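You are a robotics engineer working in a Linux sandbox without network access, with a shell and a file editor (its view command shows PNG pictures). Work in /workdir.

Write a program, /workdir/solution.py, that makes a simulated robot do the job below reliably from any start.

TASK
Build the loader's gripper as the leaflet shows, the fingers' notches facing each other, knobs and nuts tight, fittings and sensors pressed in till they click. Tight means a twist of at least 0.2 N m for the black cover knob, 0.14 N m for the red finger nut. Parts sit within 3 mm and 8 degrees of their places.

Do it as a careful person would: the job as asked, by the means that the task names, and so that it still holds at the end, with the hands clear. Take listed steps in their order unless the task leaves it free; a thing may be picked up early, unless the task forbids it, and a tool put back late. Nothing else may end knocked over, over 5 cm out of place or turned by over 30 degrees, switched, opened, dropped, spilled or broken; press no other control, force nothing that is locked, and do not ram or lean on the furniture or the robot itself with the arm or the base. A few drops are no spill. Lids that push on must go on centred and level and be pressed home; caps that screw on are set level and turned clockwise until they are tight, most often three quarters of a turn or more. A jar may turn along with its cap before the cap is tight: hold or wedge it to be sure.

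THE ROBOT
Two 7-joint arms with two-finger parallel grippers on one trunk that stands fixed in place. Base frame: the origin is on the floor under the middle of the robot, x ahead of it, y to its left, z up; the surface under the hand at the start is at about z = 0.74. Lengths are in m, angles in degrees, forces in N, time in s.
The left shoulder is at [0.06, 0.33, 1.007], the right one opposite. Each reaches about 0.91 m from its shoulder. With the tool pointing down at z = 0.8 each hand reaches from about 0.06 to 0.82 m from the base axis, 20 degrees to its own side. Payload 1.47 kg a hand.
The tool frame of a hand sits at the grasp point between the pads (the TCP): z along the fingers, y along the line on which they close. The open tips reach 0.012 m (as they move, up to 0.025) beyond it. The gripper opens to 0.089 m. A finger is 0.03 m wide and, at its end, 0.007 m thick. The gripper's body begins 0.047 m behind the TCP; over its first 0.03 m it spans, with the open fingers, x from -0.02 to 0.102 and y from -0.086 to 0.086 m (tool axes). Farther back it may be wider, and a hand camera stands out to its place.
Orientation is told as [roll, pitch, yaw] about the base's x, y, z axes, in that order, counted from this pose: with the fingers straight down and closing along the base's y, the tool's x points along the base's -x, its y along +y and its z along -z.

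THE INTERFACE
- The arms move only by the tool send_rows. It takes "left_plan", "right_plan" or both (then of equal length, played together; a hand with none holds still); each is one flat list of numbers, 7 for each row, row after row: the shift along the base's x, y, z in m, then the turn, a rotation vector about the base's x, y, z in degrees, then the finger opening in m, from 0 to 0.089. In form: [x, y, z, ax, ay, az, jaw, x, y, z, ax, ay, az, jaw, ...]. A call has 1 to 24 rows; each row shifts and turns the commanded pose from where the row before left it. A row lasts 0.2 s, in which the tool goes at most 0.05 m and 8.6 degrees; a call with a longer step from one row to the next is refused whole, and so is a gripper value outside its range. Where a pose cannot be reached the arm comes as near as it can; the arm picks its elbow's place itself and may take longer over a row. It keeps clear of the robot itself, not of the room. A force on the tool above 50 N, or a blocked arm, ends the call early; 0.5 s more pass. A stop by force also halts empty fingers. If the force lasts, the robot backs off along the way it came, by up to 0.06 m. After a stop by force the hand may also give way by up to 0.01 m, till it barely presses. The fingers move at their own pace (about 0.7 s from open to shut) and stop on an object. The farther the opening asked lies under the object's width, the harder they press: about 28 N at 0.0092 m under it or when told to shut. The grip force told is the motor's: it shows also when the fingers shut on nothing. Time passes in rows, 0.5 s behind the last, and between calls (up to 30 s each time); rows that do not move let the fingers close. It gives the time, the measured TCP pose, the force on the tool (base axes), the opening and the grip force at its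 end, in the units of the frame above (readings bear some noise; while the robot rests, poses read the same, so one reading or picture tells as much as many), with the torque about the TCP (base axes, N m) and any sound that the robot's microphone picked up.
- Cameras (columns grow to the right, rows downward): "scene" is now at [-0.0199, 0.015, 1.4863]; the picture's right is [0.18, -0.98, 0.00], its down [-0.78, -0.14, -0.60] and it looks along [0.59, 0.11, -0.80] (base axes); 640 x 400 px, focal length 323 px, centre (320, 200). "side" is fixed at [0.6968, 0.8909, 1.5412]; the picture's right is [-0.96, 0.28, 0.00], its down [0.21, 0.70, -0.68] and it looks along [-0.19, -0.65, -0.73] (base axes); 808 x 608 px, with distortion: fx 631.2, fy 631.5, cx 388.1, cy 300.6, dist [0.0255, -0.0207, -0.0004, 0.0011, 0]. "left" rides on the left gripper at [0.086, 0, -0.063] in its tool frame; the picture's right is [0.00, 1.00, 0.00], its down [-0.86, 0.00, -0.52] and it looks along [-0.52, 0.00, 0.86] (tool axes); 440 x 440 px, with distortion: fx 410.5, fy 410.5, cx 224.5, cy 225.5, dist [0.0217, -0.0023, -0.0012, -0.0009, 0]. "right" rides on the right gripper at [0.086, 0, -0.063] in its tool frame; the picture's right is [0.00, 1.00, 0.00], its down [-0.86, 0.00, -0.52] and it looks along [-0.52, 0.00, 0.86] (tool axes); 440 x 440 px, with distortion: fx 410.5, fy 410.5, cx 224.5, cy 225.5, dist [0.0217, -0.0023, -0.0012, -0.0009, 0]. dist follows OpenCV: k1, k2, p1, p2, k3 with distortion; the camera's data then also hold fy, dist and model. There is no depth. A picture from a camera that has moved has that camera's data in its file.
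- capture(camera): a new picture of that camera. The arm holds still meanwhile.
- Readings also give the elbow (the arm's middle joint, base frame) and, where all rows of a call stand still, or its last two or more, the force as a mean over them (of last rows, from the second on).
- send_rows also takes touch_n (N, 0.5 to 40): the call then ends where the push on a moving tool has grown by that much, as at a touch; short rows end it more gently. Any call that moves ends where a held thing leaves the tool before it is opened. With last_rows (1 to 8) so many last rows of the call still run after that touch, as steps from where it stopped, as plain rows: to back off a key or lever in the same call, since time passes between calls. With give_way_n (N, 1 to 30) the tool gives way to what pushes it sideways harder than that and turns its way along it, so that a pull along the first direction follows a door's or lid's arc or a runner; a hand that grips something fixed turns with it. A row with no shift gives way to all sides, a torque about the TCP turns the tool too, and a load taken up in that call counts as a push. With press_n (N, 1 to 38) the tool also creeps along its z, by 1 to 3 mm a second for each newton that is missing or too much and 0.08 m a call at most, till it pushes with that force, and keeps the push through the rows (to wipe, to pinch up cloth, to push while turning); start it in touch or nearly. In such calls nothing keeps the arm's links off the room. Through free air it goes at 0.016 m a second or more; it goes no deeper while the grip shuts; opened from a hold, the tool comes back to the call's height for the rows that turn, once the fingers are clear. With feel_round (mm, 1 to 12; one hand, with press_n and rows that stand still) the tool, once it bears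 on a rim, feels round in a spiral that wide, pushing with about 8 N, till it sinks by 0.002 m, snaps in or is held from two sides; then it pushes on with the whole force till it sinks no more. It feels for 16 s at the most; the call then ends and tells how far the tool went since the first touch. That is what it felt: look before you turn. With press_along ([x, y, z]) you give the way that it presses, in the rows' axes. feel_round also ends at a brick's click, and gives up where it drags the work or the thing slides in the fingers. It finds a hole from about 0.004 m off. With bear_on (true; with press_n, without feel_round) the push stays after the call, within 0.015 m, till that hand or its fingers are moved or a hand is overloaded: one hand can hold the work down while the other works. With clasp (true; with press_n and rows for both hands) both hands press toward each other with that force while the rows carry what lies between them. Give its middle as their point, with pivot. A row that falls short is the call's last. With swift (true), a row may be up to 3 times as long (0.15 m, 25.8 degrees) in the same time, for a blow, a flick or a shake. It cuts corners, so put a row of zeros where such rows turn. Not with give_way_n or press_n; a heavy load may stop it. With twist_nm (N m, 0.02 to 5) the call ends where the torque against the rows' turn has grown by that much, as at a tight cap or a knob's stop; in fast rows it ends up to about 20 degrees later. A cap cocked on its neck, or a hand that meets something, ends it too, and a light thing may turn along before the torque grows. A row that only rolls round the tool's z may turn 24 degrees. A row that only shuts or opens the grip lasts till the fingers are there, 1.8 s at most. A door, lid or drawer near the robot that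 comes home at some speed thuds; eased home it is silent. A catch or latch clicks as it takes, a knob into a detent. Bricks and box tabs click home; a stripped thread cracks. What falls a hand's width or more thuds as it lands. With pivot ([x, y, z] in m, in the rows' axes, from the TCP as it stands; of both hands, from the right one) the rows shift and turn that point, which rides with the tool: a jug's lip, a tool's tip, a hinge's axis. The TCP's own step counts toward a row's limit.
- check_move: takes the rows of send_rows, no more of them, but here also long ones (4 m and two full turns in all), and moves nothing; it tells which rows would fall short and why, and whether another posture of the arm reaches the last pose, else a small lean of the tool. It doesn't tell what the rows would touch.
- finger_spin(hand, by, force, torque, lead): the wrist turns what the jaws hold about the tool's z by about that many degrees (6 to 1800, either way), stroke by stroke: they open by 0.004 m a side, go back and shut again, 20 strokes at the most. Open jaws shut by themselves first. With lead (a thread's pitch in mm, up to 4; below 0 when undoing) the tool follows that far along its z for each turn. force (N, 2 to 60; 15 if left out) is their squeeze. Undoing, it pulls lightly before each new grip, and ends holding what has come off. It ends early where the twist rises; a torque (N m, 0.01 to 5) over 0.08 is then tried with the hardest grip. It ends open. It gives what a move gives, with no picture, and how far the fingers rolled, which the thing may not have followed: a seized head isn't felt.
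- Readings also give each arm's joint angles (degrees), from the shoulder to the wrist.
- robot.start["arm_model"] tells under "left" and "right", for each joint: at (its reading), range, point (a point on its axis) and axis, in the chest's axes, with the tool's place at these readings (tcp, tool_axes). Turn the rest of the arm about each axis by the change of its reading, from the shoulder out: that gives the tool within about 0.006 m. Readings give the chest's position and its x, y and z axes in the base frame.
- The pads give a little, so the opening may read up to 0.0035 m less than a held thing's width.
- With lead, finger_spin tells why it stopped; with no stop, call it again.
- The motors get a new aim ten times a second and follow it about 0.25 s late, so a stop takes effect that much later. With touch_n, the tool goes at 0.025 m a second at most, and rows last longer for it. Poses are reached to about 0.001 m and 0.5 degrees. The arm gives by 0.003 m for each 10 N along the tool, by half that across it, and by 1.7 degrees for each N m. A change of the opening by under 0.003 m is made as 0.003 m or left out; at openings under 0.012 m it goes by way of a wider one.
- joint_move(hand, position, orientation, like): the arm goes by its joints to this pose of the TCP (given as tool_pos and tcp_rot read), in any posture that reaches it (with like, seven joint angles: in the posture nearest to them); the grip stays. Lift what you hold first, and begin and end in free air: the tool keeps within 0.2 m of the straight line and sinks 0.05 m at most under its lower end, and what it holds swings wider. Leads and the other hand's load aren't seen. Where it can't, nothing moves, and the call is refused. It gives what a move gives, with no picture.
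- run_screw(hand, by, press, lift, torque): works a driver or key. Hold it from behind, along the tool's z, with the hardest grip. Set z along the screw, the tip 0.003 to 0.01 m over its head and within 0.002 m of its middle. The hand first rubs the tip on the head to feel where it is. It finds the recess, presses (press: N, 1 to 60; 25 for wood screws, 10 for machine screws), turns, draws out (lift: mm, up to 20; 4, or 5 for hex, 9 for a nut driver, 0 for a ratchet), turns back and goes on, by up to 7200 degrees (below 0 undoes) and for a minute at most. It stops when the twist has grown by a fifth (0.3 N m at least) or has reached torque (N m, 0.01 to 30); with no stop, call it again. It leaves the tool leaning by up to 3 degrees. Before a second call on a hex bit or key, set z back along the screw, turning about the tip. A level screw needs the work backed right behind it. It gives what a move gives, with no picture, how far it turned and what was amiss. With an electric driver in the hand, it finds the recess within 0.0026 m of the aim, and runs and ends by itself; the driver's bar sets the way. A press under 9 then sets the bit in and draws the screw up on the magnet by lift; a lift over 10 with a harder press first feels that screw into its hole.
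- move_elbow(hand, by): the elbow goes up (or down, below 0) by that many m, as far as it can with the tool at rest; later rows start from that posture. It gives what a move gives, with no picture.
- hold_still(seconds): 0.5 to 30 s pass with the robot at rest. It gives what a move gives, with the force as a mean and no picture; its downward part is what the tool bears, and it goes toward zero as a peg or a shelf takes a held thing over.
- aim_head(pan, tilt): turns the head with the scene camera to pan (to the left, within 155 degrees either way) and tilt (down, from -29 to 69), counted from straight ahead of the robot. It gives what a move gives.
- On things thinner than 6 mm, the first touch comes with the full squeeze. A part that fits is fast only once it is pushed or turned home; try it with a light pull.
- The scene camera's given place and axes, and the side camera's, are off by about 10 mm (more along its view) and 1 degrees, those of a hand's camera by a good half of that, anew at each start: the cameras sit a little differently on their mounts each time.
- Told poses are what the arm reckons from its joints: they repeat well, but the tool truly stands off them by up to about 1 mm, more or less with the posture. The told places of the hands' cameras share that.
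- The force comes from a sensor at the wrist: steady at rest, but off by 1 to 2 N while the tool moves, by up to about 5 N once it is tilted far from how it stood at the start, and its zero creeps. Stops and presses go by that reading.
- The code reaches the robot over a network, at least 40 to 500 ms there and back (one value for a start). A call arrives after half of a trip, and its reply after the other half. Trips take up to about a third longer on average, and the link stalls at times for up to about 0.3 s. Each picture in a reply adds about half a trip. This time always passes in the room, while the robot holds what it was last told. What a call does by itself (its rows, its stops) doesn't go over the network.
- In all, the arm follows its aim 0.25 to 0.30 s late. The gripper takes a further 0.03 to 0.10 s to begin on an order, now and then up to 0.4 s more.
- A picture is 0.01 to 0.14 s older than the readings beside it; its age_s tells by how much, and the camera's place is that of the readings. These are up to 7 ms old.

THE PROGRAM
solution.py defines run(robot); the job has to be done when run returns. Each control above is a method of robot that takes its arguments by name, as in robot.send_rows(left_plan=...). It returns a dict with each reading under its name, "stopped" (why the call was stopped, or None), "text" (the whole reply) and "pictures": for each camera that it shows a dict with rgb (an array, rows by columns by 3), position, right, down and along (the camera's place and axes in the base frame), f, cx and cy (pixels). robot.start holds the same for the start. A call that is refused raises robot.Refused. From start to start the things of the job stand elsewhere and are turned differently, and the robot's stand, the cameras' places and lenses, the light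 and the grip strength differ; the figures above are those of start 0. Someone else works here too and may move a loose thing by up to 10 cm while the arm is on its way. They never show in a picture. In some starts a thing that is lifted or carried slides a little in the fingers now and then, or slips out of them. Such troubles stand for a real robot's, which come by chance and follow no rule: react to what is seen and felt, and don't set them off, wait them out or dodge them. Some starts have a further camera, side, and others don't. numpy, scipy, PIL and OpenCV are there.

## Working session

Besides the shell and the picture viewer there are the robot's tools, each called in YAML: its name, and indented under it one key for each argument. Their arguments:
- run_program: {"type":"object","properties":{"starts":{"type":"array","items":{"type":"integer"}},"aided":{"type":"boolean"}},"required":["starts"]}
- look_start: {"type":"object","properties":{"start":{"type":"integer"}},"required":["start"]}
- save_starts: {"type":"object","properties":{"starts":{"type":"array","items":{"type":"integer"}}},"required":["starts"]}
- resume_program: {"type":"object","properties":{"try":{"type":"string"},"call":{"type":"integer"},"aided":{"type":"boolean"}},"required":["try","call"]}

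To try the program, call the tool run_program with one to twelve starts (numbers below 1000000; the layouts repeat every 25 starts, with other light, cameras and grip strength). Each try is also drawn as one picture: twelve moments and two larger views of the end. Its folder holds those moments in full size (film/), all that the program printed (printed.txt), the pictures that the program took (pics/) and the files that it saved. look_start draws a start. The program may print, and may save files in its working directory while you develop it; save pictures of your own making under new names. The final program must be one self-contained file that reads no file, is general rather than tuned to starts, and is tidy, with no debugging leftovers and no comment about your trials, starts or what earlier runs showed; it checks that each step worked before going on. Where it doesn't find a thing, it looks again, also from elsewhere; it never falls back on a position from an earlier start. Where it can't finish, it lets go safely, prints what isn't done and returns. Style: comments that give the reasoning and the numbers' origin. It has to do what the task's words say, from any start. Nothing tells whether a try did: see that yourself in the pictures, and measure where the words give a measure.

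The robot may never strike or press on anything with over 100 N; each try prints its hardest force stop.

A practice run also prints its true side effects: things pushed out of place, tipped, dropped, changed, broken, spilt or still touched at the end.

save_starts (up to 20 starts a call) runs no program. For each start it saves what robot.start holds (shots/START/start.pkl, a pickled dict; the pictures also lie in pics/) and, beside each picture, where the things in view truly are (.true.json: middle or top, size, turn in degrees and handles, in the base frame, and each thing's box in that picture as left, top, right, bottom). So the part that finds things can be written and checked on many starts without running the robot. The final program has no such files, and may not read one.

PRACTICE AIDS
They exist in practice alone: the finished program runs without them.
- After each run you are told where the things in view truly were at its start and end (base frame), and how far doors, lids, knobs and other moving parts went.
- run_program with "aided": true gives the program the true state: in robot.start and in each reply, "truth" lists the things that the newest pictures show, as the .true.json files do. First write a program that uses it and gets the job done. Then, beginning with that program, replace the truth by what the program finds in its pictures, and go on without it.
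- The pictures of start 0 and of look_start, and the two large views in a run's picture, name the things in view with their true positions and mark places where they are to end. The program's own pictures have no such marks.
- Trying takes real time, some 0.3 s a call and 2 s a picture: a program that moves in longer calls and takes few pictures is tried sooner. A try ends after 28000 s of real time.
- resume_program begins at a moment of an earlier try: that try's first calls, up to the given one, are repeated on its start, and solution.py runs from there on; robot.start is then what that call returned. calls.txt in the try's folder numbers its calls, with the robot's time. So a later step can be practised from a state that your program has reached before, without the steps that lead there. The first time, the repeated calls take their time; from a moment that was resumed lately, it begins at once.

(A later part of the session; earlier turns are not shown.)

View /workdir/v/a.png

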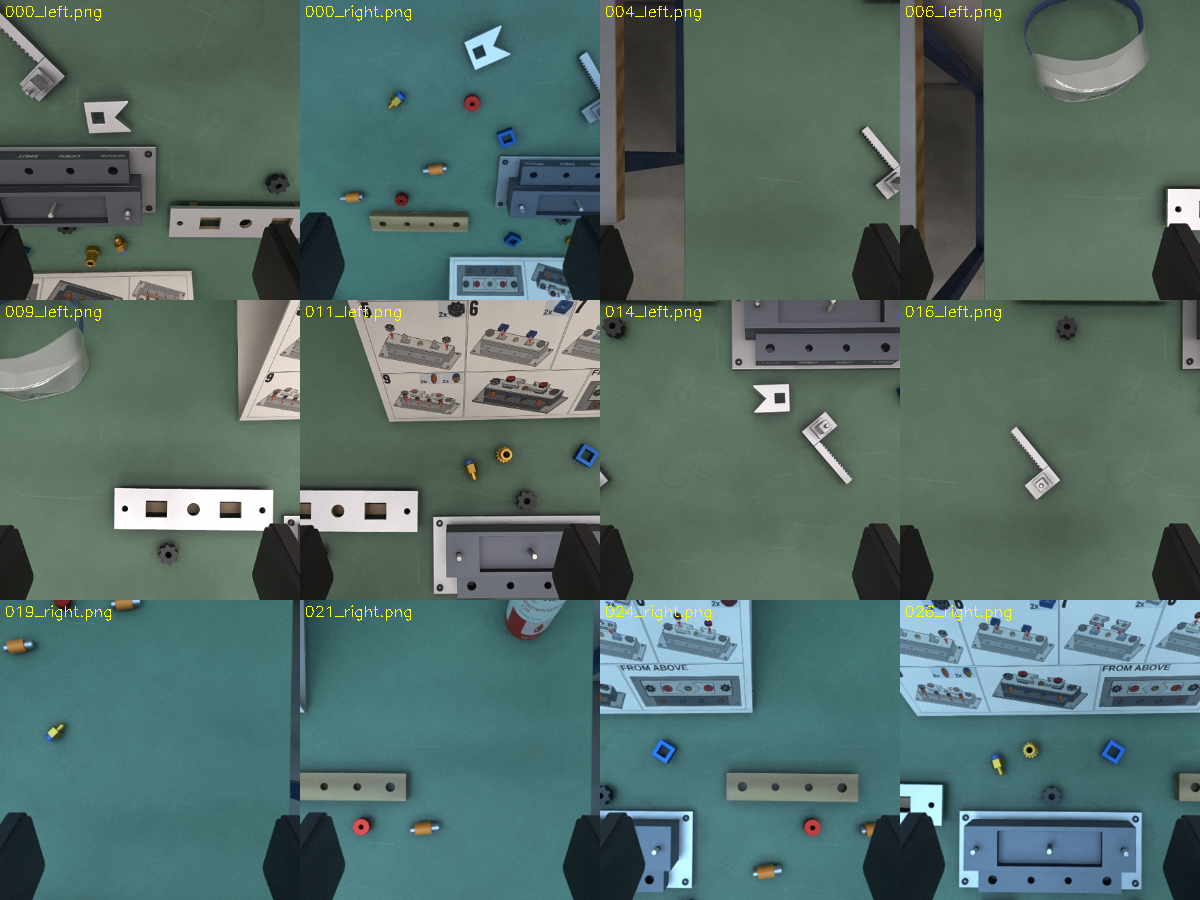

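```bash
cd /workdir && cat src/40_see.py && cat tools/dev.py && cat tools/p.py
```

```text
def edge_slopes(view, points, normals, frame):
    """Pixels that each edge point moves along its normal, per mm and degree that `frame` moves."""
    pixels = view.project(points)
    moved = [view.project(apply(nudged(frame, 0.01 * step) @ inverse(frame), points)) for step in np.eye(6)]
    return ((np.array(moved) - pixels) * normals).sum(2).T / 0.01


def robust_step(slopes, offsets, weights, reach, so_far, slack):
    """One least-squares step that discounts stray edges and stays within about `slack` of the guess."""
    free = slack > 0
    slopes = slopes * free
    prior = np.diag(1 / np.where(free, slack, 1.0) ** 2)
    step = np.zeros(len(slack))
    # Neighbouring points err alike, so all together count as 40 that are good to a pixel.
    weights = weights * min(1.0, 40 / max(weights.sum(), 1.0))
    for _ in range(6):
        w = weights / (1 + ((offsets - slopes @ step) / (0.35 * reach)) ** 2)
        step = np.linalg.solve(slopes.T @ (slopes * w[:, None]) + prior, slopes.T @ (w * offsets) - prior @ so_far)
    return step


def support_of(view, shape, T, others=()):
    """The share of the shape's visible edges that the picture bears out, and their number."""
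    _, _, pixels, normals = visible_edges(view, shape, T, others)
    offsets, weights = find_edges(view, pixels, normals, 2.0)
    return (weights * np.exp(-0.5 * (offsets / 1.2) ** 2)).sum() / max(len(pixels), 1), len(pixels)


def fit(view, shape, T, frame, slack, reach, others=()):
    """Moves a shape from pose T onto its edges in the view.

    `slack` tells how far it may be off, in mm along and degrees about the axes
    of `frame`; `reach` is how far (m) edges are first searched for.
    """
    six, local = np.zeros(6), inverse(frame) @ T
    first = reach * view.focal[0] / np.linalg.norm(frame[:3, 3] - view.eye)
    for reach in np.r_[np.geomspace(max(first, 2.0), 2.0, 5), 1.5, 1.5]:
        _, points, pixels, normals = visible_edges(view, shape, T, others)
        slopes = edge_slopes(view, apply(T, points), normals, nudged(frame, six))
        six += robust_step(slopes, *find_edges(view, pixels, normals, reach), reach, six, np.array(slack, float))
        T = nudged(frame, six) @ local
    return T


def slides(view, shape, T, reach, depths=(0,)):
    """The few shifts, up to `reach` across the line of sight and by one of the `depths`
    along it, that lay most of a shape's edges on edges."""
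    found = []
    for depth in depths:
        moved = shifted(T, depth * view.pose[:3, 2])
        _, points, pixels, normals = visible_edges(view, shape, moved)
        if len(points):
            pixel = (apply(moved, points.mean(0)) - view.eye) @ view.pose[:3, 2] / view.focal[0]
            n = int(np.ceil(reach / pixel))
            layers = np.pad(view.contrast, ((0, 0), (n, n), (n, n)))
            score = sum(layers[k, v:v + 2 * n + 1, u:u + 2 * n + 1]
                        for k, (u, v) in zip(facing(normals), np.round(pixels).astype(int))) / len(points)
            found += [(score[v, u], view.pose[:3, :3] @ ((u - n) * pixel, (v - n) * pixel, depth))
                      for v, u in np.argwhere(score == ndimage.maximum_filter(score, 5))]
    return [shift for _, shift in sorted(found, key=lambda entry: -entry[0])[:3]]


def best_fit(view, shape, T, frame, slack, reach, starts, others=()):
    """Fits from several first guesses (nudges of `frame`); gives the best support and its pose."""
    fits = []
    for six in starts:
        moved = nudged(frame, six)
        found = fit(view, shape, moved @ inverse(frame) @ T, moved, slack, reach, others)
        fits.append((support_of(view, shape, found, others)[0], found))
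    best = max(support for support, _ in fits)
    return next(entry for entry in fits if entry[0] > best - 0.02)  # among equals, the earlier guess


# --------------------------------------------------------------------------
# Finding things by colour and outline
# --------------------------------------------------------------------------

def colour_masks(rgb):
    """Sorts pixels by colour. Logarithms, taken relative to the green mat, cancel the
    brightness and colour cast of the camera. The limits lie halfway between the kit's colours:
    by hue (degrees), depth (distance from grey) and shade (against the mat)."""
    red, green, blue = np.moveaxis(np.log(cv2.GaussianBlur(rgb.astype(np.float32), (0, 0), 0.7) + 6), -1, 0)
    u, v = red - green, blue - green
    mat = (u + v < -0.2) & (np.abs(u - v) < 0.4) & (green > 3.6)
    if mat.sum() < 500:
        raise Trouble("the mat is out of sight")
    for _ in range(2):
        u0, v0 = np.median(u[mat]), np.median(v[mat])
        mat = np.hypot(u - u0, v - v0) < 0.13
    shade = green - np.median(green[mat])
    u, v = u - u0 - 0.23, v - v0 - 0.17  # grey lies this far from the mat's green
    depth, hue = np.hypot(u, v), np.degrees(np.arctan2(v, u))
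    # Glare clips the channels at 255: grey then loses the camera's cast, and orange turns as yellow as brass.
    glare, bleached = rgb[..., 0] > 245, rgb.min(2) > 225
    yellowed = glare & (v < -0.15) & ~bleached
    mat &= ~glare
    grey = (depth < 0.17) & ~mat | bleached
    return {
        "mat": mat,
        "grey": grey | (depth < 0.3) & (hue > 45) & ~mat,  # the body's slate is a little blue
        "light": grey & (shade > 0),
        "dark": grey & (shade < -0.1) | (shade < -1.1) & (depth < 0.35),
        "red": (depth > 0.35) & (hue > -28) & (hue < 20),
        "orange": (depth > 0.4) & (hue > -67) & (hue <= -28) | yellowed,
        "brass": ((depth > 0.35) | (depth > 0.12) & (shade > 0.3)) & (hue > -105) & (hue <= -67) | yellowed,
        "blue": (depth > 0.35) & (hue > 105),
        "wood": (depth > 0.17) & (depth < 0.7) & (hue > -85) & (hue < -30) | yellowed,
    }


def disc(radius):
    size = 2 * int(round(radius)) + 1
    return cv2.getStructuringElement(cv2.MORPH_ELLIPSE, (size, size))


def grown(mask, radius):
    return cv2.dilate(mask.astype(np.uint8), disc(radius)) > 0


def silhouette(view, kind, T, margin):
    """The pixels that a thing covers, and `margin` pixels around."""
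    mask = np.zeros(view.blocked.shape, np.uint8)
    pixels = np.round(view.project(apply(T, kind.skin))).astype(int)
    inside = ((pixels >= 0) & (pixels < mask.shape[::-1])).all(1)
    mask[pixels[inside, 1], pixels[inside, 0]] = 1
    gap = kind.grain * view.focal[0] / np.linalg.norm(apply(T, kind.middle) - view.eye)
    return grown(mask, margin + 0.7 * gap)


class Finder:
    """Slides drawings of a kind, in each rest and yaw, over the patches of its colour."""

    MARGIN = 60  # pixels of unseen space around the picture, so that things on its border can match

    def __init__(self, view, kind, level, ignored):
        self.view, self.kind, self.level = view, kind, level
        masks = view.masks
        metres_per_pixel = (view.eye[2] - level) / view.focal[0]
        self.scale = min(1.0, metres_per_pixel / (1.5 * kind.grain))
        self.pixel = metres_per_pixel / self.scale
        seen = ~view.blocked & ~ignored
        self.own = [COLOURS[c] for c in np.unique(kind.colours)]
        self.inner = {name: self.shrunk(seen * (2.0 * masks[name] - 1)) for name in self.own}
        # Around a thing lies mat. Its own colour there speaks most against it.
        self.outer = self.shrunk(seen * (0.7 * ~masks["mat"] + 0.6 * masks[kind.main_colour] - 0.4)) + 0.4
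        self.patches = self.shrunk(seen & masks[kind.main_colour]) > 0.5

    def shrunk(self, image):
        small = cv2.resize(image.astype(np.float32), None, fx=self.scale, fy=self.scale, interpolation=cv2.INTER_AREA)
        return np.pad(small, self.MARGIN)

    def to_small(self, pixels):
        return (pixels + 0.5) * self.scale - 0.5 + self.MARGIN

    def to_level(self, small, z):
        return self.view.on_level((np.array(small) - self.MARGIN + 0.5) / self.scale - 0.5, z)[0]

    def score_map(self, T, colours, window):
        """Scores (1 at best) for shifts of the drawing that keep its middle inside the window."""
        points = apply(T, self.kind.skin)
        order = np.argsort(points[:, 2])
        pixels = np.round(self.to_small(self.view.project(points[order]))).astype(int)
        blur = 2 if self.scale > 0.75 else 1  # colours bleed by a pixel or two
        rim = int(np.ceil(3 * MM / self.pixel)) + blur
        corner = pixels.min(0) - rim
        drawing = np.zeros((pixels.max(0) + rim + 1 - corner)[::-1], np.uint8)
        drawing[pixels[:, 1] - corner[1], pixels[:, 0] - corner[0]] = colours[order]
        halo = grown(drawing, rim) & ~grown(drawing, blur)
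        middle = self.to_small(self.view.project(apply(T, self.kind.middle))) - corner
        left, top = np.maximum(window[0] - middle, 0).astype(int)
        right, bottom = (window[1] - middle + drawing.shape[::-1] + 1).astype(int)
        if min(np.array(self.outer[top:bottom, left:right].shape) - drawing.shape) < 0:
            return np.zeros((1, 1)), middle

        def overlap(image, mask):
            return cv2.matchTemplate(image[top:bottom, left:right], mask.astype(np.float32), cv2.TM_CCORR)

        score = sum(overlap(self.inner[name], drawing == COLOURS.index(name)) for name in self.own)
        score = score / (drawing > COLOURS.index("any")).sum() - overlap(self.outer, halo) / halo.sum()
        return score, middle + (left, top)

    def best_in(self, window, rest):
        kind = self.kind
        spot = self.to_level(window.mean(0), self.level)
        # Bare metal mirrors the mat, except on faces that look up.
        colours = kind.colours.copy()
        covered = kind.shape.contains(kind.skin + rest.axes[2] * kind.grain)
        colours[covered & (colours == COLOURS.index("light"))] = COLOURS.index("any")
        step = min(15.0, np.degrees(5.5 * MM / kind.radius))
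        best = (-1.0, None)
        for yaw in np.linspace(0, rest.period, max(1, int(rest.period / step)), endpoint=False):
            T = kind.lying(rest, *spot[:2], self.level, yaw)
            scores, origin = self.score_map(T, colours, window)
            if scores.max() > best[0]:
                peak = origin + np.unravel_index(scores.argmax(), scores.shape)[::-1]
                found = self.to_level(peak, apply(T, kind.middle)[2])
                best = (float(scores.max()), kind.lying(rest, *found[:2], self.level, yaw))
        return best

    def candidates(self):
        """(score, rest, pose) for each patch of the right colour and size."""
        _, _, stats, _ = cv2.connectedComponentsWithStats(grown(self.patches, 1).astype(np.uint8))
        least = 0.35 * (self.kind.radius / self.pixel) ** 2
        for x, y, width, height, area in stats[1:]:
            if area > least and max(width, height) > 0.5 * self.kind.radius / self.pixel:
                for rest in self.kind.rests:
                    score, T = self.best_in(np.array([(x, y), (x + width, y + height)]), rest)
                    if T is not None:
                        yield score, rest, T
import glob, json, sys, os, pickle, time
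for _f in sorted(glob.glob('/workdir/src/*.py')): exec(compile(''.join('\n' if l.rstrip().endswith('#FINAL') else l for l in open(_f)),_f,'exec'),globals())
sys.path.insert(0,'/workdir/tools')
from mont import mont
np.set_printoptions(precision=3,suppress=True,linewidth=200)
def loadpic(p):
    d=json.load(open(p[:-4]+'.json')); d['rgb']=cv2.imread(p)[:,:,::-1].copy(); return d
def draw(view,items,k=2,crop=None):
    im=cv2.resize(view.rgb[:,:,::-1],None,fx=k,fy=k,interpolation=cv2.INTER_CUBIC); al=[]
    for shape,T,*o in items:
        px=visible_edges(view,shape,T,*o)[2]; al.append(px)
        for u in px: cv2.circle(im,tuple(np.round(((u+.5)*k-.5)*8).astype(int)),6,(255,0,255),-1,cv2.LINE_AA,3)
    if crop:
        c=((np.concatenate(al).min(0)+np.concatenate(al).max(0))/2*k).astype(int)
        im=cv2.getRectSubPix(im,(crop,crop),(float(c[0]),float(c[1])))
    return im
def measure(views,make,dims,T,free=(0,1,5),fixed=(),mount=None,reaches=(8,6,4,3,2,1.5,1.5,1.5),intr=False,others=(),quiet=False):
    """joint fit of dims, pose and (optionally) the mount"""
    names=[k for k in dims if k not in fixed]; dims=dict(dims); counts=[]; oc=Shape.count
    def build(d,rec):
        it=iter(counts)
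        if rec: counts.clear()
        def cnt(self,l):
            if rec: counts.append(oc(self,l)); return counts[-1]
            return next(it)
        Shape.count=cnt; s=make(type('D',(),d)); Shape.count=oc; return s
    for reach in reaches:
        s0=build(dims,1); ds=[build({**dims,k:dims[k]+.01},0) for k in names]; Js=[];rs=[];ws=[]
        for v in views:
            if mount is not None: v.pose=v.told@mount
            seen,P,px,n=visible_edges(v,s0,T,others); off,w=find_edges(v,px,n,reach); eye=apply(inverse(T),v.eye); cols=[]
            for s in ds: cols.append(v.project(apply(T,s.edges(eye)[0][seen])))
            for i in free: cols.append(v.project(apply(nudged(T,np.eye(6)[i]*.01),P)))
            if mount is not None:
                for i in range(6): cols.append(v.project(apply(T,P),nudged(v.pose,np.eye(6)[i]*.01)))
                if intr: cols.append(px+(px-v.centre)*1e-4)
            Js.append(np.array([((c-px)*n).sum(1)*100 for c in cols]).T); rs.append(off); ws.append(w)
        J=np.concatenate(Js);r=np.concatenate(rs);w0=np.concatenate(ws); x=np.zeros(J.shape[1])
        for it in range(8):
            w=w0/(1+((r-J@x)/(reach*.3))**2); x=np.linalg.solve(J.T@(J*w[:,None])+.3*np.eye(len(x)),J.T@(w*r))
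        for k,d in zip(names,x): dims[k]+=d
        six=np.zeros(6); six[list(free)]=x[len(names):len(names)+len(free)]; T=nudged(T,six)
        if mount is not None:
            mount=nudged(mount,x[len(names)+len(free):][:6])
            if intr:
                for v in views: v.focal=v.focal*(1+x[-1]*.01)
    if not quiet:
        print({k:round(float(v),2) for k,v in dims.items()}); print('pose',T[:3,3]*1000,round(yaw_of(T),2),'rms',np.sqrt((w*(r-J@x)**2).sum()/w.sum()).round(2))
        if mount is not None: print('mount',mount[:3,3]*1000,turn_vector(mount[:3,:3]),views[0].focal)
    return dims,T,mount,build(dims,1)
def fingers_open(v):
    m=np.zeros((440,440),np.uint8); cv2.fillPoly(m,[np.array([[0,295],[45,295],[75,380],[60,440],[0,440]]),np.array([[440,295],[400,295],[368,380],[385,440],[440,440]])],1); v.blocked=m>0; return v
def run_views(d,nums=None):
    out=[]; f=open(d+'/views.pkl','rb'); recs=[]
    while True:
        try: recs.append(pickle.load(f))
        except EOFError: break
    files=sorted([p for p in glob.glob(d+'/pics/*.png') if ('_left' in p or '_right' in p) and '/000_' not in p],key=lambda p:int(os.path.basename(p).split('_')[0]))
    for r,p in zip(recs,files[len(files)-len(recs):] if len(files)>len(recs) else files):
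        if nums is not None and r['n'] not in nums: continue
        v=View(loadpic(p),r['mount'],r['tool'],r['width']); v.rec=r; v.file=p; v.number=r['n']; out.append(v)
    return out
PAL=dict(mat=(0,90,0),grey=(128,128,128),light=(255,255,255),dark=(60,0,60),wood=(60,110,150),red=(0,0,255),orange=(0,128,255),brass=(0,255,255),blue=(255,80,0))
def labels(m):
    im=np.zeros(m['mat'].shape+(3,),np.uint8)
    for k,c in PAL.items(): im[m[k]]=c
    return im
def load_state(f):
    st=pickle.loads(__import__('zlib').decompress(open(f,'rb').read())); kinds={k.name:k for k in globals().values() if isinstance(k,Kind)}
    sc=Scene(st['things'][0][1]); sc.relief=st['relief']/1000
    for name,T,merit,fixed,i in st['things'][1:]:
        t=Thing(kinds[name],T,merit); t.fixed=fixed; t.step=i; sc.things.append(t)
    return sc,st
NAMES={'brass pinion':'pinion','slotted cover':'cover','rack slide':'rack','blue riser block':'riser','notched finger':'notched finger','black cover knob':'knob','red finger nut':'nut','brass air fitting':'fitting','orange jaw sensor':'sensor'}
KINDS={k.name:k for k in list(globals().values()) if isinstance(k,Kind)}
def run_fits(d):
    f=open(d+'/fits.pkl','rb'); out={}
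    while True:
        try: n,k,T=pickle.load(f); out.setdefault(n,[]).append((KINDS[k],T))
        except EOFError: return out
def show(d,nums,cols=3,k=1.0,out='v/a.png',plain=False):
    vs={v.number:v for v in run_views(d,nums)}; F=run_fits(d); ims=[]
    for n in nums:
        fs=[] if plain else F.get(n,[])
        im=draw(vs[n],[(a.shape,T,[(b.shape,U) for b,U in fs if b is not a]) for a,T in fs],k) if fs else cv2.resize(vs[n].rgb[:,:,::-1],None,fx=k,fy=k,interpolation=cv2.INTER_CUBIC)
        cv2.putText(im,str(n),(4,16),0,.6,(0,255,255),1); ims.append(im)
    while len(ims)%cols: ims.append(ims[0]*0)
    cv2.imwrite(out,np.vstack([np.hstack(ims[i:i+cols]) for i in range(0,len(ims),cols)]))
import re
def sub(f, old, new, count=1):
    s=open('/workdir/src/'+f).read()
    assert s.count(old)>=1, (f, old[:80])
    assert count==0 or s.count(old)==count, (f, s.count(old), old[:80])
    open('/workdir/src/'+f,'w').write(s.replace(old,new))
def between(f, start, end, new):
    s=open('/workdir/src/'+f).read()
    assert s.count(start)==1, (f, s.count(start), start)
    i=s.index(start); j=s.index(end,i+len(start)) if end else len(s)
    open('/workdir/src/'+f,'w').write(s[:i]+new+s[j:])
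```

```bash
cd /workdir && ls runs | wc -l && ls shots | wc -l && ls runs/051_start211 runs/051_start211/pics && grep -n "colour_masks\|out of sight" src/*.py
```

```text
220
180
runs/051_start211:
calls.txt
film
film.png
pics
printed.txt
solution.py

runs/051_start211/pics:
000_left.json
000_left.png
000_right.json
000_right.png
000_scene.json
000_scene.png
000_side.json
000_side.png
004_left.json
004_left.png
006_left.json
006_left.png
009_left.json
009_left.png
011_left.json
011_left.png
014_left.json
014_left.png
016_left.json
016_left.png
019_right.json
019_right.png
021_right.json
021_right.png
024_right.json
024_right.png
026_right.json
026_right.png
029_right.json
029_right.png
031_right.json
031_right.png
037_left.json
037_left.png
040_left.json
040_left.png
043_left.json
043_left.png
045_left.json
045_left.png
048_left.json
048_left.png
050_left.json
050_left.png
053_right.json
053_right.png
055_right.json
055_right.png
058_right.json
058_right.png
060_right.json
060_right.png
063_right.json
063_right.png
065_right.json
065_right.png
071_left.json
071_left.png
074_left.json
074_left.png
076_left.json
076_left.png
078_left.json
078_left.png
081_left.json
081_left.png
083_left.json
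083_left.png
086_right.json
086_right.png
088_right.json
088_right.png
091_right.json
091_right.png
093_right.json
093_right.png
096_right.json
096_right.png
098_right.json
098_right.png
108_left.json
108_left.png
110_left.json
110_left.png
112_left.json
112_left.png
115_left.json
115_left.png
117_left.json
117_left.png
119_left.json
119_left.png
122_right.json
122_right.png
124_right.json
124_right.png
126_right.json
126_right.png
128_right.json
128_right.png
131_right.json
131_right.png
133_right.json
133_right.png
139_left.json
139_left.png
141_left.json
141_left.png
143_left.json
143_left.png
146_left.json
146_left.png
148_left.json
148_left.png
150_left.json
150_left.png
152_right.json
152_right.png
155_right.json
155_right.png
157_right.json
157_right.png
159_right.json
159_right.png
161_right.json
161_right.png
163_right.json
163_right.png
172_left.json
172_left.png
174_left.json
174_left.png
177_left.json
177_left.png
179_left.json
179_left.png
181_left.json
181_left.png
183_left.json
183_left.png
185_right.json
185_right.png
187_right.json
187_right.png
190_right.json
190_right.png
192_right.json
192_right.png
194_right.json
194_right.png
196_right.json
196_right.png
202_left.json
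202_left.png
204_left.json
204_left.png
206_left.json
206_left.png
208_left.json
208_left.png
210_left.json
210_left.png
213_left.json
213_left.png
215_right.json
215_right.png
217_right.json
217_right.png
219_right.json
219_right.png
221_right.json
221_right.png
223_right.json
223_right.png
226_right.json
226_right.png
232_left.json
232_left.png
234_left.json
234_left.png
236_left.json
236_left.png
238_left.json
238_left.png
240_left.json
240_left.png
242_left.json
242_left.png
244_right.json
244_right.png
247_right.json
247_right.png
249_right.json
249_right.png
251_right.json
251_right.png
253_right.json
253_right.png
255_right.json
255_right.png
src/30_view.py:44:        return colour_masks(self.rgb)
src/40_see.py:80:def colour_masks(rgb):
src/40_see.py:88:        raise Trouble("the mat is out of sight")
```

```bash
cd /workdir && cat src/30_view.py | sed -n 1,110p && ls shots | head -200 | tr '\n' ' ' && ls shots/$(ls shots | head -1) shots/$(ls shots | head -1)/pics && ls runs | tr '\n' ' '
```

```text
# --------------------------------------------------------------------------
# Pictures, and fitting the edges of a shape to them
# --------------------------------------------------------------------------

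FAINT = 7.0  # in tone per pixel: grain gives slopes of about 2, a faint edge 6, a plain one over 20
CAMERA = pose((0.086, 0, -0.063), turn((0, -31.1, 0)) @ turn((0, 0, 90)))  # in the tool frame, to some mm


def told_pose(picture):
    u, _, vt = np.linalg.svd(np.array([picture["right"], picture["down"], picture["along"]], float).T)
    return pose(picture["position"], u @ vt)


class View:
    """A picture of a hand's camera, taken at that pose of the tool and with the fingers at `width`."""

    def __init__(self, picture, mount, tool, width):
        self.told, self.tool, self.width = told_pose(picture), tool, width
        self.focal = np.array([picture["f"], picture.get("fy", picture["f"])])
        self.centre = np.array([picture["cx"], picture["cy"]])
        self.dist = np.array(picture.get("dist", np.zeros(5)), float)
        self.rgb = np.ascontiguousarray(picture["rgb"])
        # The square root evens out contrast between dark and bright parts.
        self.tone = cv2.GaussianBlur(np.sqrt(self.rgb.astype(np.float32) * 255), (0, 0), 0.6)
        self.remount(mount)

    def remount(self, mount):
        """`mount` corrects the camera's told pose."""
        self.pose = self.told @ mount
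        fingers = np.zeros(self.rgb.shape[:2], np.uint8)
        for box in finger_boxes(self.width):
            pixels = self.project(apply(self.tool, box_corners(box)))
            cv2.fillConvexPoly(fingers, cv2.convexHull(np.round(pixels).astype(np.int32)), 1)
        self.blocked = grown(fingers, 2)  # the pixels behind the hand's own fingers

    @property
    def eye(self):
        return self.pose[:3, 3]

    def masks(self):
        return colour_masks(self.rgb)

    def colour_blind(self):
        """The same view, in which whatever is not mat passes for any colour."""
        twin, mat = copy.copy(self), self.masks["mat"]
        twin.masks = {name: mat if name == "mat" else ~mat for name in self.masks}
        return twin

    def contrast(self):
        """For each of eight directions, how plainly (up to 1) an edge that faces that way shows."""
        dy, dx = np.gradient(self.tone, axis=(0, 1))
        slopes = np.array([((dx * c + dy * s) ** 2).sum(2) for c, s in polar(1.0, np.arange(8) * 22.5)], np.float32)
        plain = (slopes - np.roll(slopes, 4, 0)) / (slopes + np.roll(slopes, 4, 0) + FAINT ** 2) * ~self.blocked
        return np.array([cv2.GaussianBlur(layer, (0, 0), 1.0) for layer in plain])

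    def project(self, points, camera=None):
        local = apply(inverse(self.pose if camera is None else camera), points)
        xy = np.clip(local[..., :2] / np.maximum(local[..., 2:], 0.01), -1.5, 1.5)
        x, y = xy[..., 0], xy[..., 1]
        k1, k2, p1, p2, k3 = self.dist
        r2 = x * x + y * y
        gain = 1 + r2 * (k1 + r2 * (k2 + r2 * k3))
        bent = np.stack([x * gain + 2 * p1 * x * y + p2 * (r2 + 2 * x * x),
                         y * gain + 2 * p2 * x * y + p1 * (r2 + 2 * y * y)], -1)
        return bent * self.focal + self.centre

    def on_level(self, pixels, z):
        """Where the rays through these pixels meet the level z."""
        K = np.array([[self.focal[0], 0, self.centre[0]], [0, self.focal[1], self.centre[1]], [0, 0, 1]])
        xy = cv2.undistortPoints(np.asarray(pixels, float).reshape(-1, 1, 2), K, self.dist).reshape(-1, 2)
        rays = np.c_[xy, np.ones(len(xy))] @ self.pose[:3, :3].T
        return self.eye + rays * ((z - self.eye[2]) / np.minimum(rays[:, 2:], -0.01))

    def shows(self, pixels, border=3):
        height, width = self.blocked.shape
        u, v = np.moveaxis(np.round(pixels).astype(int), -1, 0)
        inside = (u >= border) & (u < width - border) & (v >= border) & (v < height - border)
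        return inside & ~self.blocked[np.clip(v, 0, height - 1), np.clip(u, 0, width - 1)]

    def sample(self, image, pixels):
        pixels = pixels.astype(np.float32)
        return cv2.remap(image, pixels[..., 0], pixels[..., 1], cv2.INTER_LINEAR, borderMode=cv2.BORDER_REPLICATE)


def facing(normals):
    """Which layer of a view's contrast belongs to each edge normal."""
    return np.round(np.degrees(np.arctan2(normals[..., 1], normals[..., 0])) / 22.5).astype(int) % 8


RAY_STEPS = np.r_[np.arange(0.7, 8, 0.8), np.arange(8, 70, 2.5)] * MM


def rays_to(eye, points):
    return points[:, None] + unit(eye - points)[:, None] * RAY_STEPS[:, None]


def visible_edges(view, shape, T, others=()):
    """Edge points of the shape at pose T that the view shows, with their normals in the picture."""
    eye = apply(inverse(T), view.eye)
    points, tangents = shape.edges(eye)
    pixels = view.project(apply(T, points))
    along = view.project(apply(T, points + tangents * MM)) - pixels
    seen = view.shows(pixels) & (np.linalg.norm(along, axis=1) > 0.25)
    rays = rays_to(eye, points[seen])
    hidden = shape.contains(rays).any(1)
    for other, other_pose in others:
0 1 10 1000 1001 1002 1003 1004 1005 1006 1007 1008 1009 1010 1011 1012 1013 1014 1015 1016 1017 1018 1019 102 1020 1021 1022 1023 1024 1025 1026 1027 1028 1029 1030 1031 1032 1033 1034 1035 1036 1037 1038 1039 1040 1041 1042 1043 1044 1045 1046 1047 1048 1049 1050 1051 1052 1053 1054 1055 1056 1057 1058 1059 1060 1061 1062 1063 1064 1065 1066 1067 1068 1069 107 1070 1071 1072 1073 1074 1075 1076 1077 1078 1079 1080 1081 1082 1083 1084 1085 1086 1087 1088 1089 1090 1091 1092 1093 1094 1095 1096 1097 1098 1099 11 1100 1101 1102 1103 1104 1105 1106 1107 1108 1109 1110 1111 1112 1113 1114 1115 1116 1117 1118 1119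 112 1120 1121 1122 1123 1124 1125 1126 1127 1128 1129 1130 1131 1132 1133 1134 1135 1136 1137 1138 1139 117 12 122 13 14 15 16 17 18 19 2 20 21 22 23 24 25 26 27 28 29 3 4 5 6 7 77 8 82 87 9 92 97 shots/0:
pics
start.pkl

shots/0/pics:
000_left.json
000_left.png
000_left.true.json
000_right.json
000_right.png
000_right.true.json
000_scene.json
000_scene.png
000_scene.true.json
000_side.json
000_side.png
000_side.true.json
003_start0 004_start0 005_start0 006_start0 007_start0 008_start24 008_start3 008_start4 009_start0 009_start4 010_start0 010_start1 010_start2 010_start21 010_start24 010_start5 010_start6 010_start7 011_start1 011_start4 012_start1 013_start1 014_start1 015_start1 016_start10 016_start2 016_start3 016_start5 016_start6 016_start7 016_start8 016_start9 017_start10 018_start11 018_start12 018_start13 018_start14 018_start15 018_start16 018_start17 018_start18 018_start19 018_start20 018_start22 018_start23 019_start25 019_start26 019_start29 019_start37 019_start40 019_start43 019_start45 019_start46 019_start48 019_start49 020_start50 020_start51 020_start54 020_start65 020_start70 020_start71 020_start73 020_start74 021_start75 021_start76 021_start77 021_start78 021_start79 021_start80 021_start81 021_start82 021_start90 021_start95 021_start96 021_start98 023_start82 024_start77 024_start82 025_start100 025_start101 025_start103 025_start104 025_start105 025_start106 025_start108 025_start109 025_start77 025_start82 025_start98 025_start99 026_start103 027_start110 027_start111 027_start113 027_start114 027_start115 027_start116 027_start118 027_start119 028_start116 029_start119 030_start123 030_start124 030_start125 030_start126 030_start127 030_start128 030_start129 030_start130 030_start131 030_start132 031_start126 032_start133 032_start134 032_start135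 032_start136 032_start137 032_start138 032_start139 032_start140 032_start141 032_start142 032_start143 032_start144 033_start145 033_start146 033_start147 033_start148 033_start149 033_start150 033_start151 033_start152 033_start153 033_start154 033_start155 033_start156 034_start140 034_start151 042_start1027 042_start1036 042_start1037 042_start1041 042_start1066 042_start1078 042_start1101 042_start1111 042_start1114 042_start151 042_start152 042_start156 043_start157 043_start158 043_start159 043_start160 043_start161 043_start162 043_start163 043_start164 043_start165 043_start166 043_start167 043_start168 044_start169 044_start170 044_start171 044_start172 044_start173 044_start174 044_start175 044_start176 044_start177 044_start178 044_start179 044_start180 045_start173 045_start176 046_start173 046_start176 046_start181 046_start182 046_start183 046_start184 047_start183 048_start185 048_start186 048_start187 048_start188 048_start189 048_start190 048_start191 048_start192 048_start193 048_start194 048_start195 048_start196 049_start197 049_start198 049_start199 049_start200 049_start201 049_start202 049_start203 049_start204 049_start205 049_start206 049_start207 049_start208 050_start202 051_start209 051_start210 051_start211 051_start212 051_start213 051_start214 051_start215 051_start216 051_start217 051_start218 051_start219 051_start220 
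```

```bash
cd /workdir && cat src/50_scene.py
```

```text
# --------------------------------------------------------------------------
# What is where, and what room there is for the hand
# --------------------------------------------------------------------------

TABLE = 0.74  # the level that the task gives; the calibration refines it
MAP_CORNER, MAP_SIZE, CELL = np.array([0.1, -0.9]), (720, 1200), 1.5 * MM
COARSE = 3  # cells of the map to one cell of the relief
RELIEF_LEVELS = np.array([0, 10, 20, 30, 45, 60, 80, 100, 125, 150, 180, 210, 240, 270]) * MM
TALLEST = 0.29  # the leaflet, an A3 sheet that leans back
ILL_FAME = 8  # a cost that outweighs the usual drawbacks of a grasp


def box_points(box, step):
    """Points on the faces of a box."""
    spans = [np.linspace(a, b, int(abs(b - a) / step) + 2) for a, b in np.transpose(box)]
    grid = np.stack(np.meshgrid(*spans, indexing="ij"), -1)
    faces = np.ones(grid.shape[:3], bool)
    faces[1:-1, 1:-1, 1:-1] = False
    return grid[faces]


@functools.cache
def hand_points(narrow, wide):
    """Tool-frame points on the fingers as they move between two openings, and on the rest of the hand.

    The boxes (mm) enclose the hand as pictures of it show it.
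    """
    fingers = [box_points(box, 3.5 * MM) for width in {narrow, wide} for box in finger_boxes(width)]
    tip, knuckle = tip_reach(narrow) / MM, wide / MM / 2 + 50
    boxes = [((-16, -knuckle, tip - 95), (16, knuckle, tip - 58)),
             ((-24, -52, -75), (24, 52, -44)), ((-38, -52, -155), (38, 52, -72)),  # the gripper's body
             ((-57, -18, -120), (-33, 18, -80)),  # its plug
             ((30, -15, -100), (110, 15, -55)),  # the camera on its bracket
             ((-50, -50, -290), (50, 50, -160))]  # the wrist
    return np.concatenate(fingers), np.concatenate([box_points(np.array(box) * MM, 14 * MM) for box in boxes])


def cells_of(points):
    index = ((points[..., :2] - MAP_CORNER) / CELL).astype(int)
    return np.clip(index[..., 0], 0, MAP_SIZE[0] - 1), np.clip(index[..., 1], 0, MAP_SIZE[1] - 1)


class Heights:
    """A height map, widened by three margins: for fingertips, for the hand, and for travel."""

    def __init__(self, heights, floor):
        self.exact = cv2.morphologyEx(heights, cv2.MORPH_CLOSE, np.ones((3, 3), np.uint8))  # fills gaps in the skins
        self.tight, self.loose, wide = (cv2.dilate(self.exact, disc(n)) for n in (1, 6, 12))
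        self.wide = np.maximum(wide, np.float32(floor))

    @staticmethod
    def gaps(heights, poses, points):
        """For each pose, how far the points stay above the map."""
        poses, gaps = np.asarray(poses, np.float32), [np.zeros(0)]
        for first in range(0, len(poses), 500):
            placed = apply_each(poses[first:first + 500], points.astype(np.float32))
            gaps.append((placed[..., 2] - heights[cells_of(placed)]).min(1))
        return np.concatenate(gaps)

    def safe_levels(self, path, points):
        """Heights along a path of tool poses that keep the points 12 mm over everything."""
        moves = np.linalg.norm(np.diff(path[:, :2, 3], axis=0), axis=1)
        swings = 0.1 * np.linalg.norm(np.diff(path[:, :3, 0], axis=0), axis=1)  # of the camera, 0.1 m out
        run = np.cumsum(np.r_[0, moves + swings])
        # The ends may lie close beside something tall, which the arm then need not rise over.
        at_ends = np.minimum(run, run[-1] - run) < 0.03
        gaps = self.gaps(self.wide, path, points)
        gaps[at_ends] = np.maximum(gaps[at_ends], self.gaps(self.tight, path[at_ends], points) - 0.05)
        needed = path[:, 2, 3] + 0.012 - gaps
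        needed[[0, -1]] = np.maximum(needed, path[:, 2, 3])[[0, -1]]
        # One rise and one descent; the arm cuts corners, so neither is steeper than 45 degrees.
        levels = np.minimum(np.maximum.accumulate(needed), np.maximum.accumulate(needed[::-1])[::-1])
        return (levels - np.abs(run[:, None] - run)).max(1)

    def crowding(self, tools, narrow, wide):
        """0 where the hand has room, 1 where the fingers come near something, infinite where it collides."""
        fingers, rest = hand_points(narrow, wide)
        fits = (self.gaps(self.tight, tools, fingers) > 0.5 * MM) & (self.gaps(self.loose, tools, rest) > 4 * MM)
        return np.where(fits, self.gaps(self.loose, tools, fingers) < 0, np.inf)

    def room(self, level):
        """A map of the distance to the nearest thing that stands on the mat."""
        return cv2.distanceTransform((self.tight < level + MM).astype(np.uint8), cv2.DIST_L2, 5) * CELL


class Thing:
    def __init__(self, kind, pose, merit=1.0, fixed=False, tumbled=False):
        self.kind, self.pose, self.merit = kind, pose, merit
        self.fixed = fixed  # part of the bench or of the assembly
        self.tumbled = tumbled  # not in its usual rest on the mat
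        self.shape = kind.tumbled_shape if tumbled else kind.shape

    @property
    def middle(self):
        return apply(self.pose, self.kind.middle)

    @property
    def round(self):
        """Whether it looks the same in any yaw."""
        return self.kind.rests[0].period == 0 and abs(self.pose[2, 2]) > 0.99

    def same_as(self, other):
        return self.kind is other.kind and np.linalg.norm(other.middle - self.middle) < 0.8 * self.kind.radius

    def whole_in(self, view):
        return view.shows(view.project(apply(self.pose, self.kind.skin))).mean() > 0.9


class Scene:
    """Known things, and a relief of whatever else hides the mat."""

    def __init__(self, body):
        self.body = Thing(BODY, body, fixed=True)
        self.level = body[2, 3]
        self.things = [self.body]
        self.lost = None  # a part that is out of hand, as a Thing at the pose last known
        self.misses = []  # tool poses at which a grasp has failed
        index = np.indices((MAP_SIZE[0] // COARSE, MAP_SIZE[1] // COARSE)).reshape(2, -1).T
        self.ground = MAP_CORNER + (index + 0.5) * CELL * COARSE
        self.relief = np.full(len(self.ground), TALLEST)

    def loose(self, kind=None):
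        return [thing for thing in self.things if not thing.fixed and kind in (None, thing.kind)]

    def forget(self, thing):
        self.things = [other for other in self.things if other is not thing]
        self.lost = None if self.lost is thing else self.lost

    def ill_fame(self, tool):
        """An extra cost for a tool pose like one at which the fingers have failed."""
        return ILL_FAME * sum(np.less(apart(tool, miss), (0.01, 8)).all() for miss in self.misses)

    def solids(self, without=(), error=np.eye(4)):
        return [(thing.kind.shape, error @ thing.pose) for thing in self.things if thing.fixed and thing not in without]

    def heights(self, without=None):
        relief = self.relief.astype(np.float32).reshape(MAP_SIZE[0] // COARSE, -1)
        relief = cv2.medianBlur(relief, 3)  # scratches and grain are no obstacles
        ahead, aside = np.moveaxis(self.ground.reshape(*relief.shape, 2) - self.body.pose[:2, 3], -1, 0)
        # Tall things stand in a row behind the body. What hides the mat elsewhere is a part
        # (55 mm at the most), or lies past the table's edge.
        relief[ahead < 0.11] = relief[ahead < 0.11].clip(0, 0.055)
        # The leaflet, straight behind the body, leans back by 0.14 m over its height of 0.28 m.
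        foot = np.maximum.accumulate(np.where(relief == 0, ahead, -1), 0)
        slope = ndimage.maximum_filter1d(2.2 * (ahead - foot), 13, 1)
        behind = (ahead >= 0.11) & (np.abs(aside) < 0.35)
        relief[behind] = np.minimum(relief, slope)[behind]
        heights = np.kron(relief, np.ones((COARSE, COARSE), np.float32)) + np.float32(self.level)
        for thing in self.things:
            if thing is not without:
                points = apply(thing.pose, thing.kind.skin)
                np.maximum.at(heights, cells_of(points), points[:, 2].astype(np.float32))
        # Someone may shift a loose part unseen, so travel stays over the tallest of them everywhere.
        tops = [apply(thing.pose, thing.kind.skin)[:, 2].max() for thing in self.loose()]
        floor = min(max(tops, default=self.level), self.level + 0.055)
        # A part that has not been found yet may lie on top of the assembly, which is 0.1 m high.
        return Heights(heights, self.level + 0.13 if self.lost and self.lost not in self.things else floor)

    def carve(self, view):
        """The space between the camera and the mat, or a known thing, is free of anything else."""
        clear = view.masks["mat"].copy()
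        for thing in self.things:
            clear |= silhouette(view, thing.kind, thing.pose, 5)
        for height in RELIEF_LEVELS[RELIEF_LEVELS < view.eye[2] - self.level - 0.1]:
            cells = np.flatnonzero(self.relief > height)
            pixels = view.project(np.c_[self.ground[cells], np.full(len(cells), self.level + height)])
            shown = view.shows(pixels)
            u, v = np.round(pixels[shown]).astype(int).T
            self.relief[cells[shown][clear[v, u]]] = height

    def backdrop(self, view, known=False):
        """The pixels of the leaflet and the floor. No part is over 60 mm wide, so that is
        whatever holds an 80 mm disc and is neither mat nor known."""
        radius = 0.04 * view.focal[0] / (view.eye[2] - self.level)
        core = cv2.distanceTransform((~(view.masks["mat"] | known)).astype(np.uint8), cv2.DIST_L2, 5) > radius
        return ndimage.distance_transform_edt(~core) < radius if core.any() else core

    def detect(self, view, kinds):
        """The things of these kinds that lie on the mat in this view."""
        ignored = self.backdrop(view)
        for thing in self.things:
            if thing.fixed or thing.kind not in kinds:
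                ignored |= silhouette(view, thing.kind, thing.pose, 2)
        found = []
        while kinds:  # another pass finds things that touch one of their own colour
            seen = []
            for kind in kinds:
                for score, rest, T in Finder(view, kind, self.level, ignored).candidates():
                    if score > 0.3:
                        slack = (5, 5, 0, 0, 0, 10 * (rest.period > 0))
                        T = fit(view, kind.shape, T, pose(apply(T, kind.middle)), slack, 3 * MM, self.solids())
                        seen.append(Thing(kind, T, score * support_of(view, kind.shape, T, self.solids())[0]))
                        log("      seen", kind.name, seen[-1].middle * 1000, yaw_of(T), score, seen[-1].merit)  #DEV
            kinds = set()
            for thing in sorted(seen, key=lambda thing: -thing.merit):
                own = silhouette(view, thing.kind, thing.pose, 0)
                if thing.merit > 0.2 and (own & ignored).sum() < 0.4 * own.sum():
                    found.append(thing)
                    kinds.add(thing.kind)
                    ignored |= grown(own, 3)
        return found

    def refit(self, view, thing):
        """The support and pose of a loose thing that is known to within a few millimetres."""
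        shape, others = thing.shape, self.solids([thing])
        T = fit(view, shape, thing.pose, pose(thing.middle), (3, 3, 0, 0, 0, 0 if thing.round else 4), 3 * MM, others)
        return support_of(view, shape, T, others)[0], T

    def notice(self, view, kinds=LOOSE_KINDS, newer=True):
        """Updates the things from a view that looks down; returns those taken over from it.

        A thing seen whole in a `newer` view replaces its old record; else the clearer sight wins.
        """
        found = self.detect(view, kinds)
        outlines = [(thing, silhouette(view, thing.kind, thing.pose, 2)) for thing in found]
        for thing in self.loose() if newer else ():
            if thing.whole_in(view) and not any(thing.same_as(other) for other in found):
                support, T = self.refit(view, thing)  # glare may bleach a part, but its edges stay
                if support > 0.6:
                    found.append(Thing(thing.kind, T, thing.merit))
                    continue
            own = silhouette(view, thing.kind, thing.pose, 0) & ~view.blocked
            taken = np.any([view.masks["mat"]] + [mask for other, mask in outlines if not thing.same_as(other)], 0)
            if own.sum() > 100 and taken[own].mean() > 0.75:
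                self.things.remove(thing)  # the mat or something else shows there now
        for thing in found:
            twins = [other for other in self.loose() if thing.same_as(other)]
            if newer and thing.whole_in(view) or all(thing.merit > other.merit for other in twins):
                self.things = [other for other in self.things if other not in twins] + [thing]
        return [thing for thing in found if thing in self.things]

    def reckoning_error(self, view, spot, held=()):
        """Where the view shows the body, against where it is known to be: the arm's error around a spot.

        The body has edges side by side, and from 2 mm off a fit may settle on the wrong ones.
        So, unless it is plainly right, it has to stand against fits that begin all round it.
        """
        others, slack = self.solids([self.body]) + list(held), (1, 1, 0.7, 0.15, 0.15, 0.2)
        seen, most = None, 0.0
        for shift in [np.zeros(3), *polar(2.5 * MM, np.arange(0, 360, 60)) @ view.pose[:3, :2].T]:
            T = fit(view, BODY.shape, shifted(self.body.pose, shift), pose(spot + shift), slack, 2.5 * MM, others)
            support, count = support_of(view, BODY.shape, T, others)
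            if seen is None: first = support  #DEV
            if seen is None or support > 0.5 and support * count > 1.15 * most:
                seen, most = T, support * count
                if support > 0.8:
                    break
        error = seen @ inverse(self.body.pose)  #DEV
        log("    error", (apply(error, spot) - spot) * 1000, turn_vector(error[:3, :3]), support_of(view, BODY.shape, seen, others), f"first {first:.2f}")  #DEV
        log_fit(view, BODY, seen)  #DEV
        return seen @ inverse(self.body.pose)

    def strays(self, view, kind):
        """Spots where the view shows enough of a kind's colour that no known thing accounts for."""
        stray = view.masks[kind.main_colour] & ~view.blocked
        for thing in self.things:
            stray &= ~silhouette(view, thing.kind, thing.pose, 4)
        _, _, stats, centres = cv2.connectedComponentsWithStats(stray.astype(np.uint8))
        areas = stats[1:, cv2.CC_STAT_AREA] * ((view.eye[2] - self.level) / view.focal[0] / kind.radius) ** 2
        return [view.on_level(centre, self.level + 0.01)[0] for centre in centres[1:][(areas > 0.3) & (areas < 3)]]


def body_sighting(view, T):
    """The support and pose of the body near T, in a view whose camera may be 30 mm off in any direction."""
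    middle = pose(apply(T, BODY.middle))
    starts = [(*shift / MM, 0, 0, 0) for shift in slides(view, BODY.shape, T, 0.035, np.arange(-30, 31, 5) * MM)]
    return best_fit(view, BODY.shape, T, middle, (10, 10, 10, 2, 2, 2), 4 * MM, starts)


def find_body(view):
    """The support and pose of the likeliest body in a view that looks down; the camera may be uncalibrated."""
    best = (0.0, None)
    for score, _, T in Finder(view, BODY, TABLE, np.zeros_like(view.blocked)).candidates():
        if score > 0.3:
            # Its outline is the same either way round; its edges tell the two apart.
            frame = pose(apply(T, BODY.middle))
            support, T = max((body_sighting(view, nudged(frame, (0, 0, 0, 0, 0, yaw)) @ inverse(frame) @ T)
                              for yaw in (0, 180)), key=lambda entry: entry[0])
            log("      body", T[:3, 3] * 1000, yaw_of(T), score, support)  #DEV
            best = max(best, (support * score ** 0.5, T), key=lambda entry: entry[0])
    return best


def calibrate(sightings, body):
    """The body's pose and each camera's mount that best explain the sightings.

    A sighting is (hand, told camera pose, pose of the body in the camera's frame).
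    """
    corners = box_corners(BODY.shape.bounds())

    def unpack(x):
        return nudged(body, (*x[:3], 0, 0, x[3])), {hand: nudged(np.eye(4), x[4 + 6 * i:10 + 6 * i])
                                                  for i, hand in enumerate(HANDS)}

    def misfit(x):
        T, mounts = unpack(x)
        errors = [(apply(told @ mounts[hand] @ seen, corners) - apply(T, corners)).ravel() / MM
                  for hand, told, seen in sightings]
        # Height is the weakest direction, so it leans on the table's given level.
        return np.concatenate(errors + [[5 * (T[2, 3] - TABLE) / MM], 0.02 * x[4:]])

    x = optimize.least_squares(misfit, np.zeros(16), loss="soft_l1").x
    log("calibration", x, "rms", misfit(x)[:-13].reshape(-1, 24).std(1))  #DEV
    return unpack(x)
```

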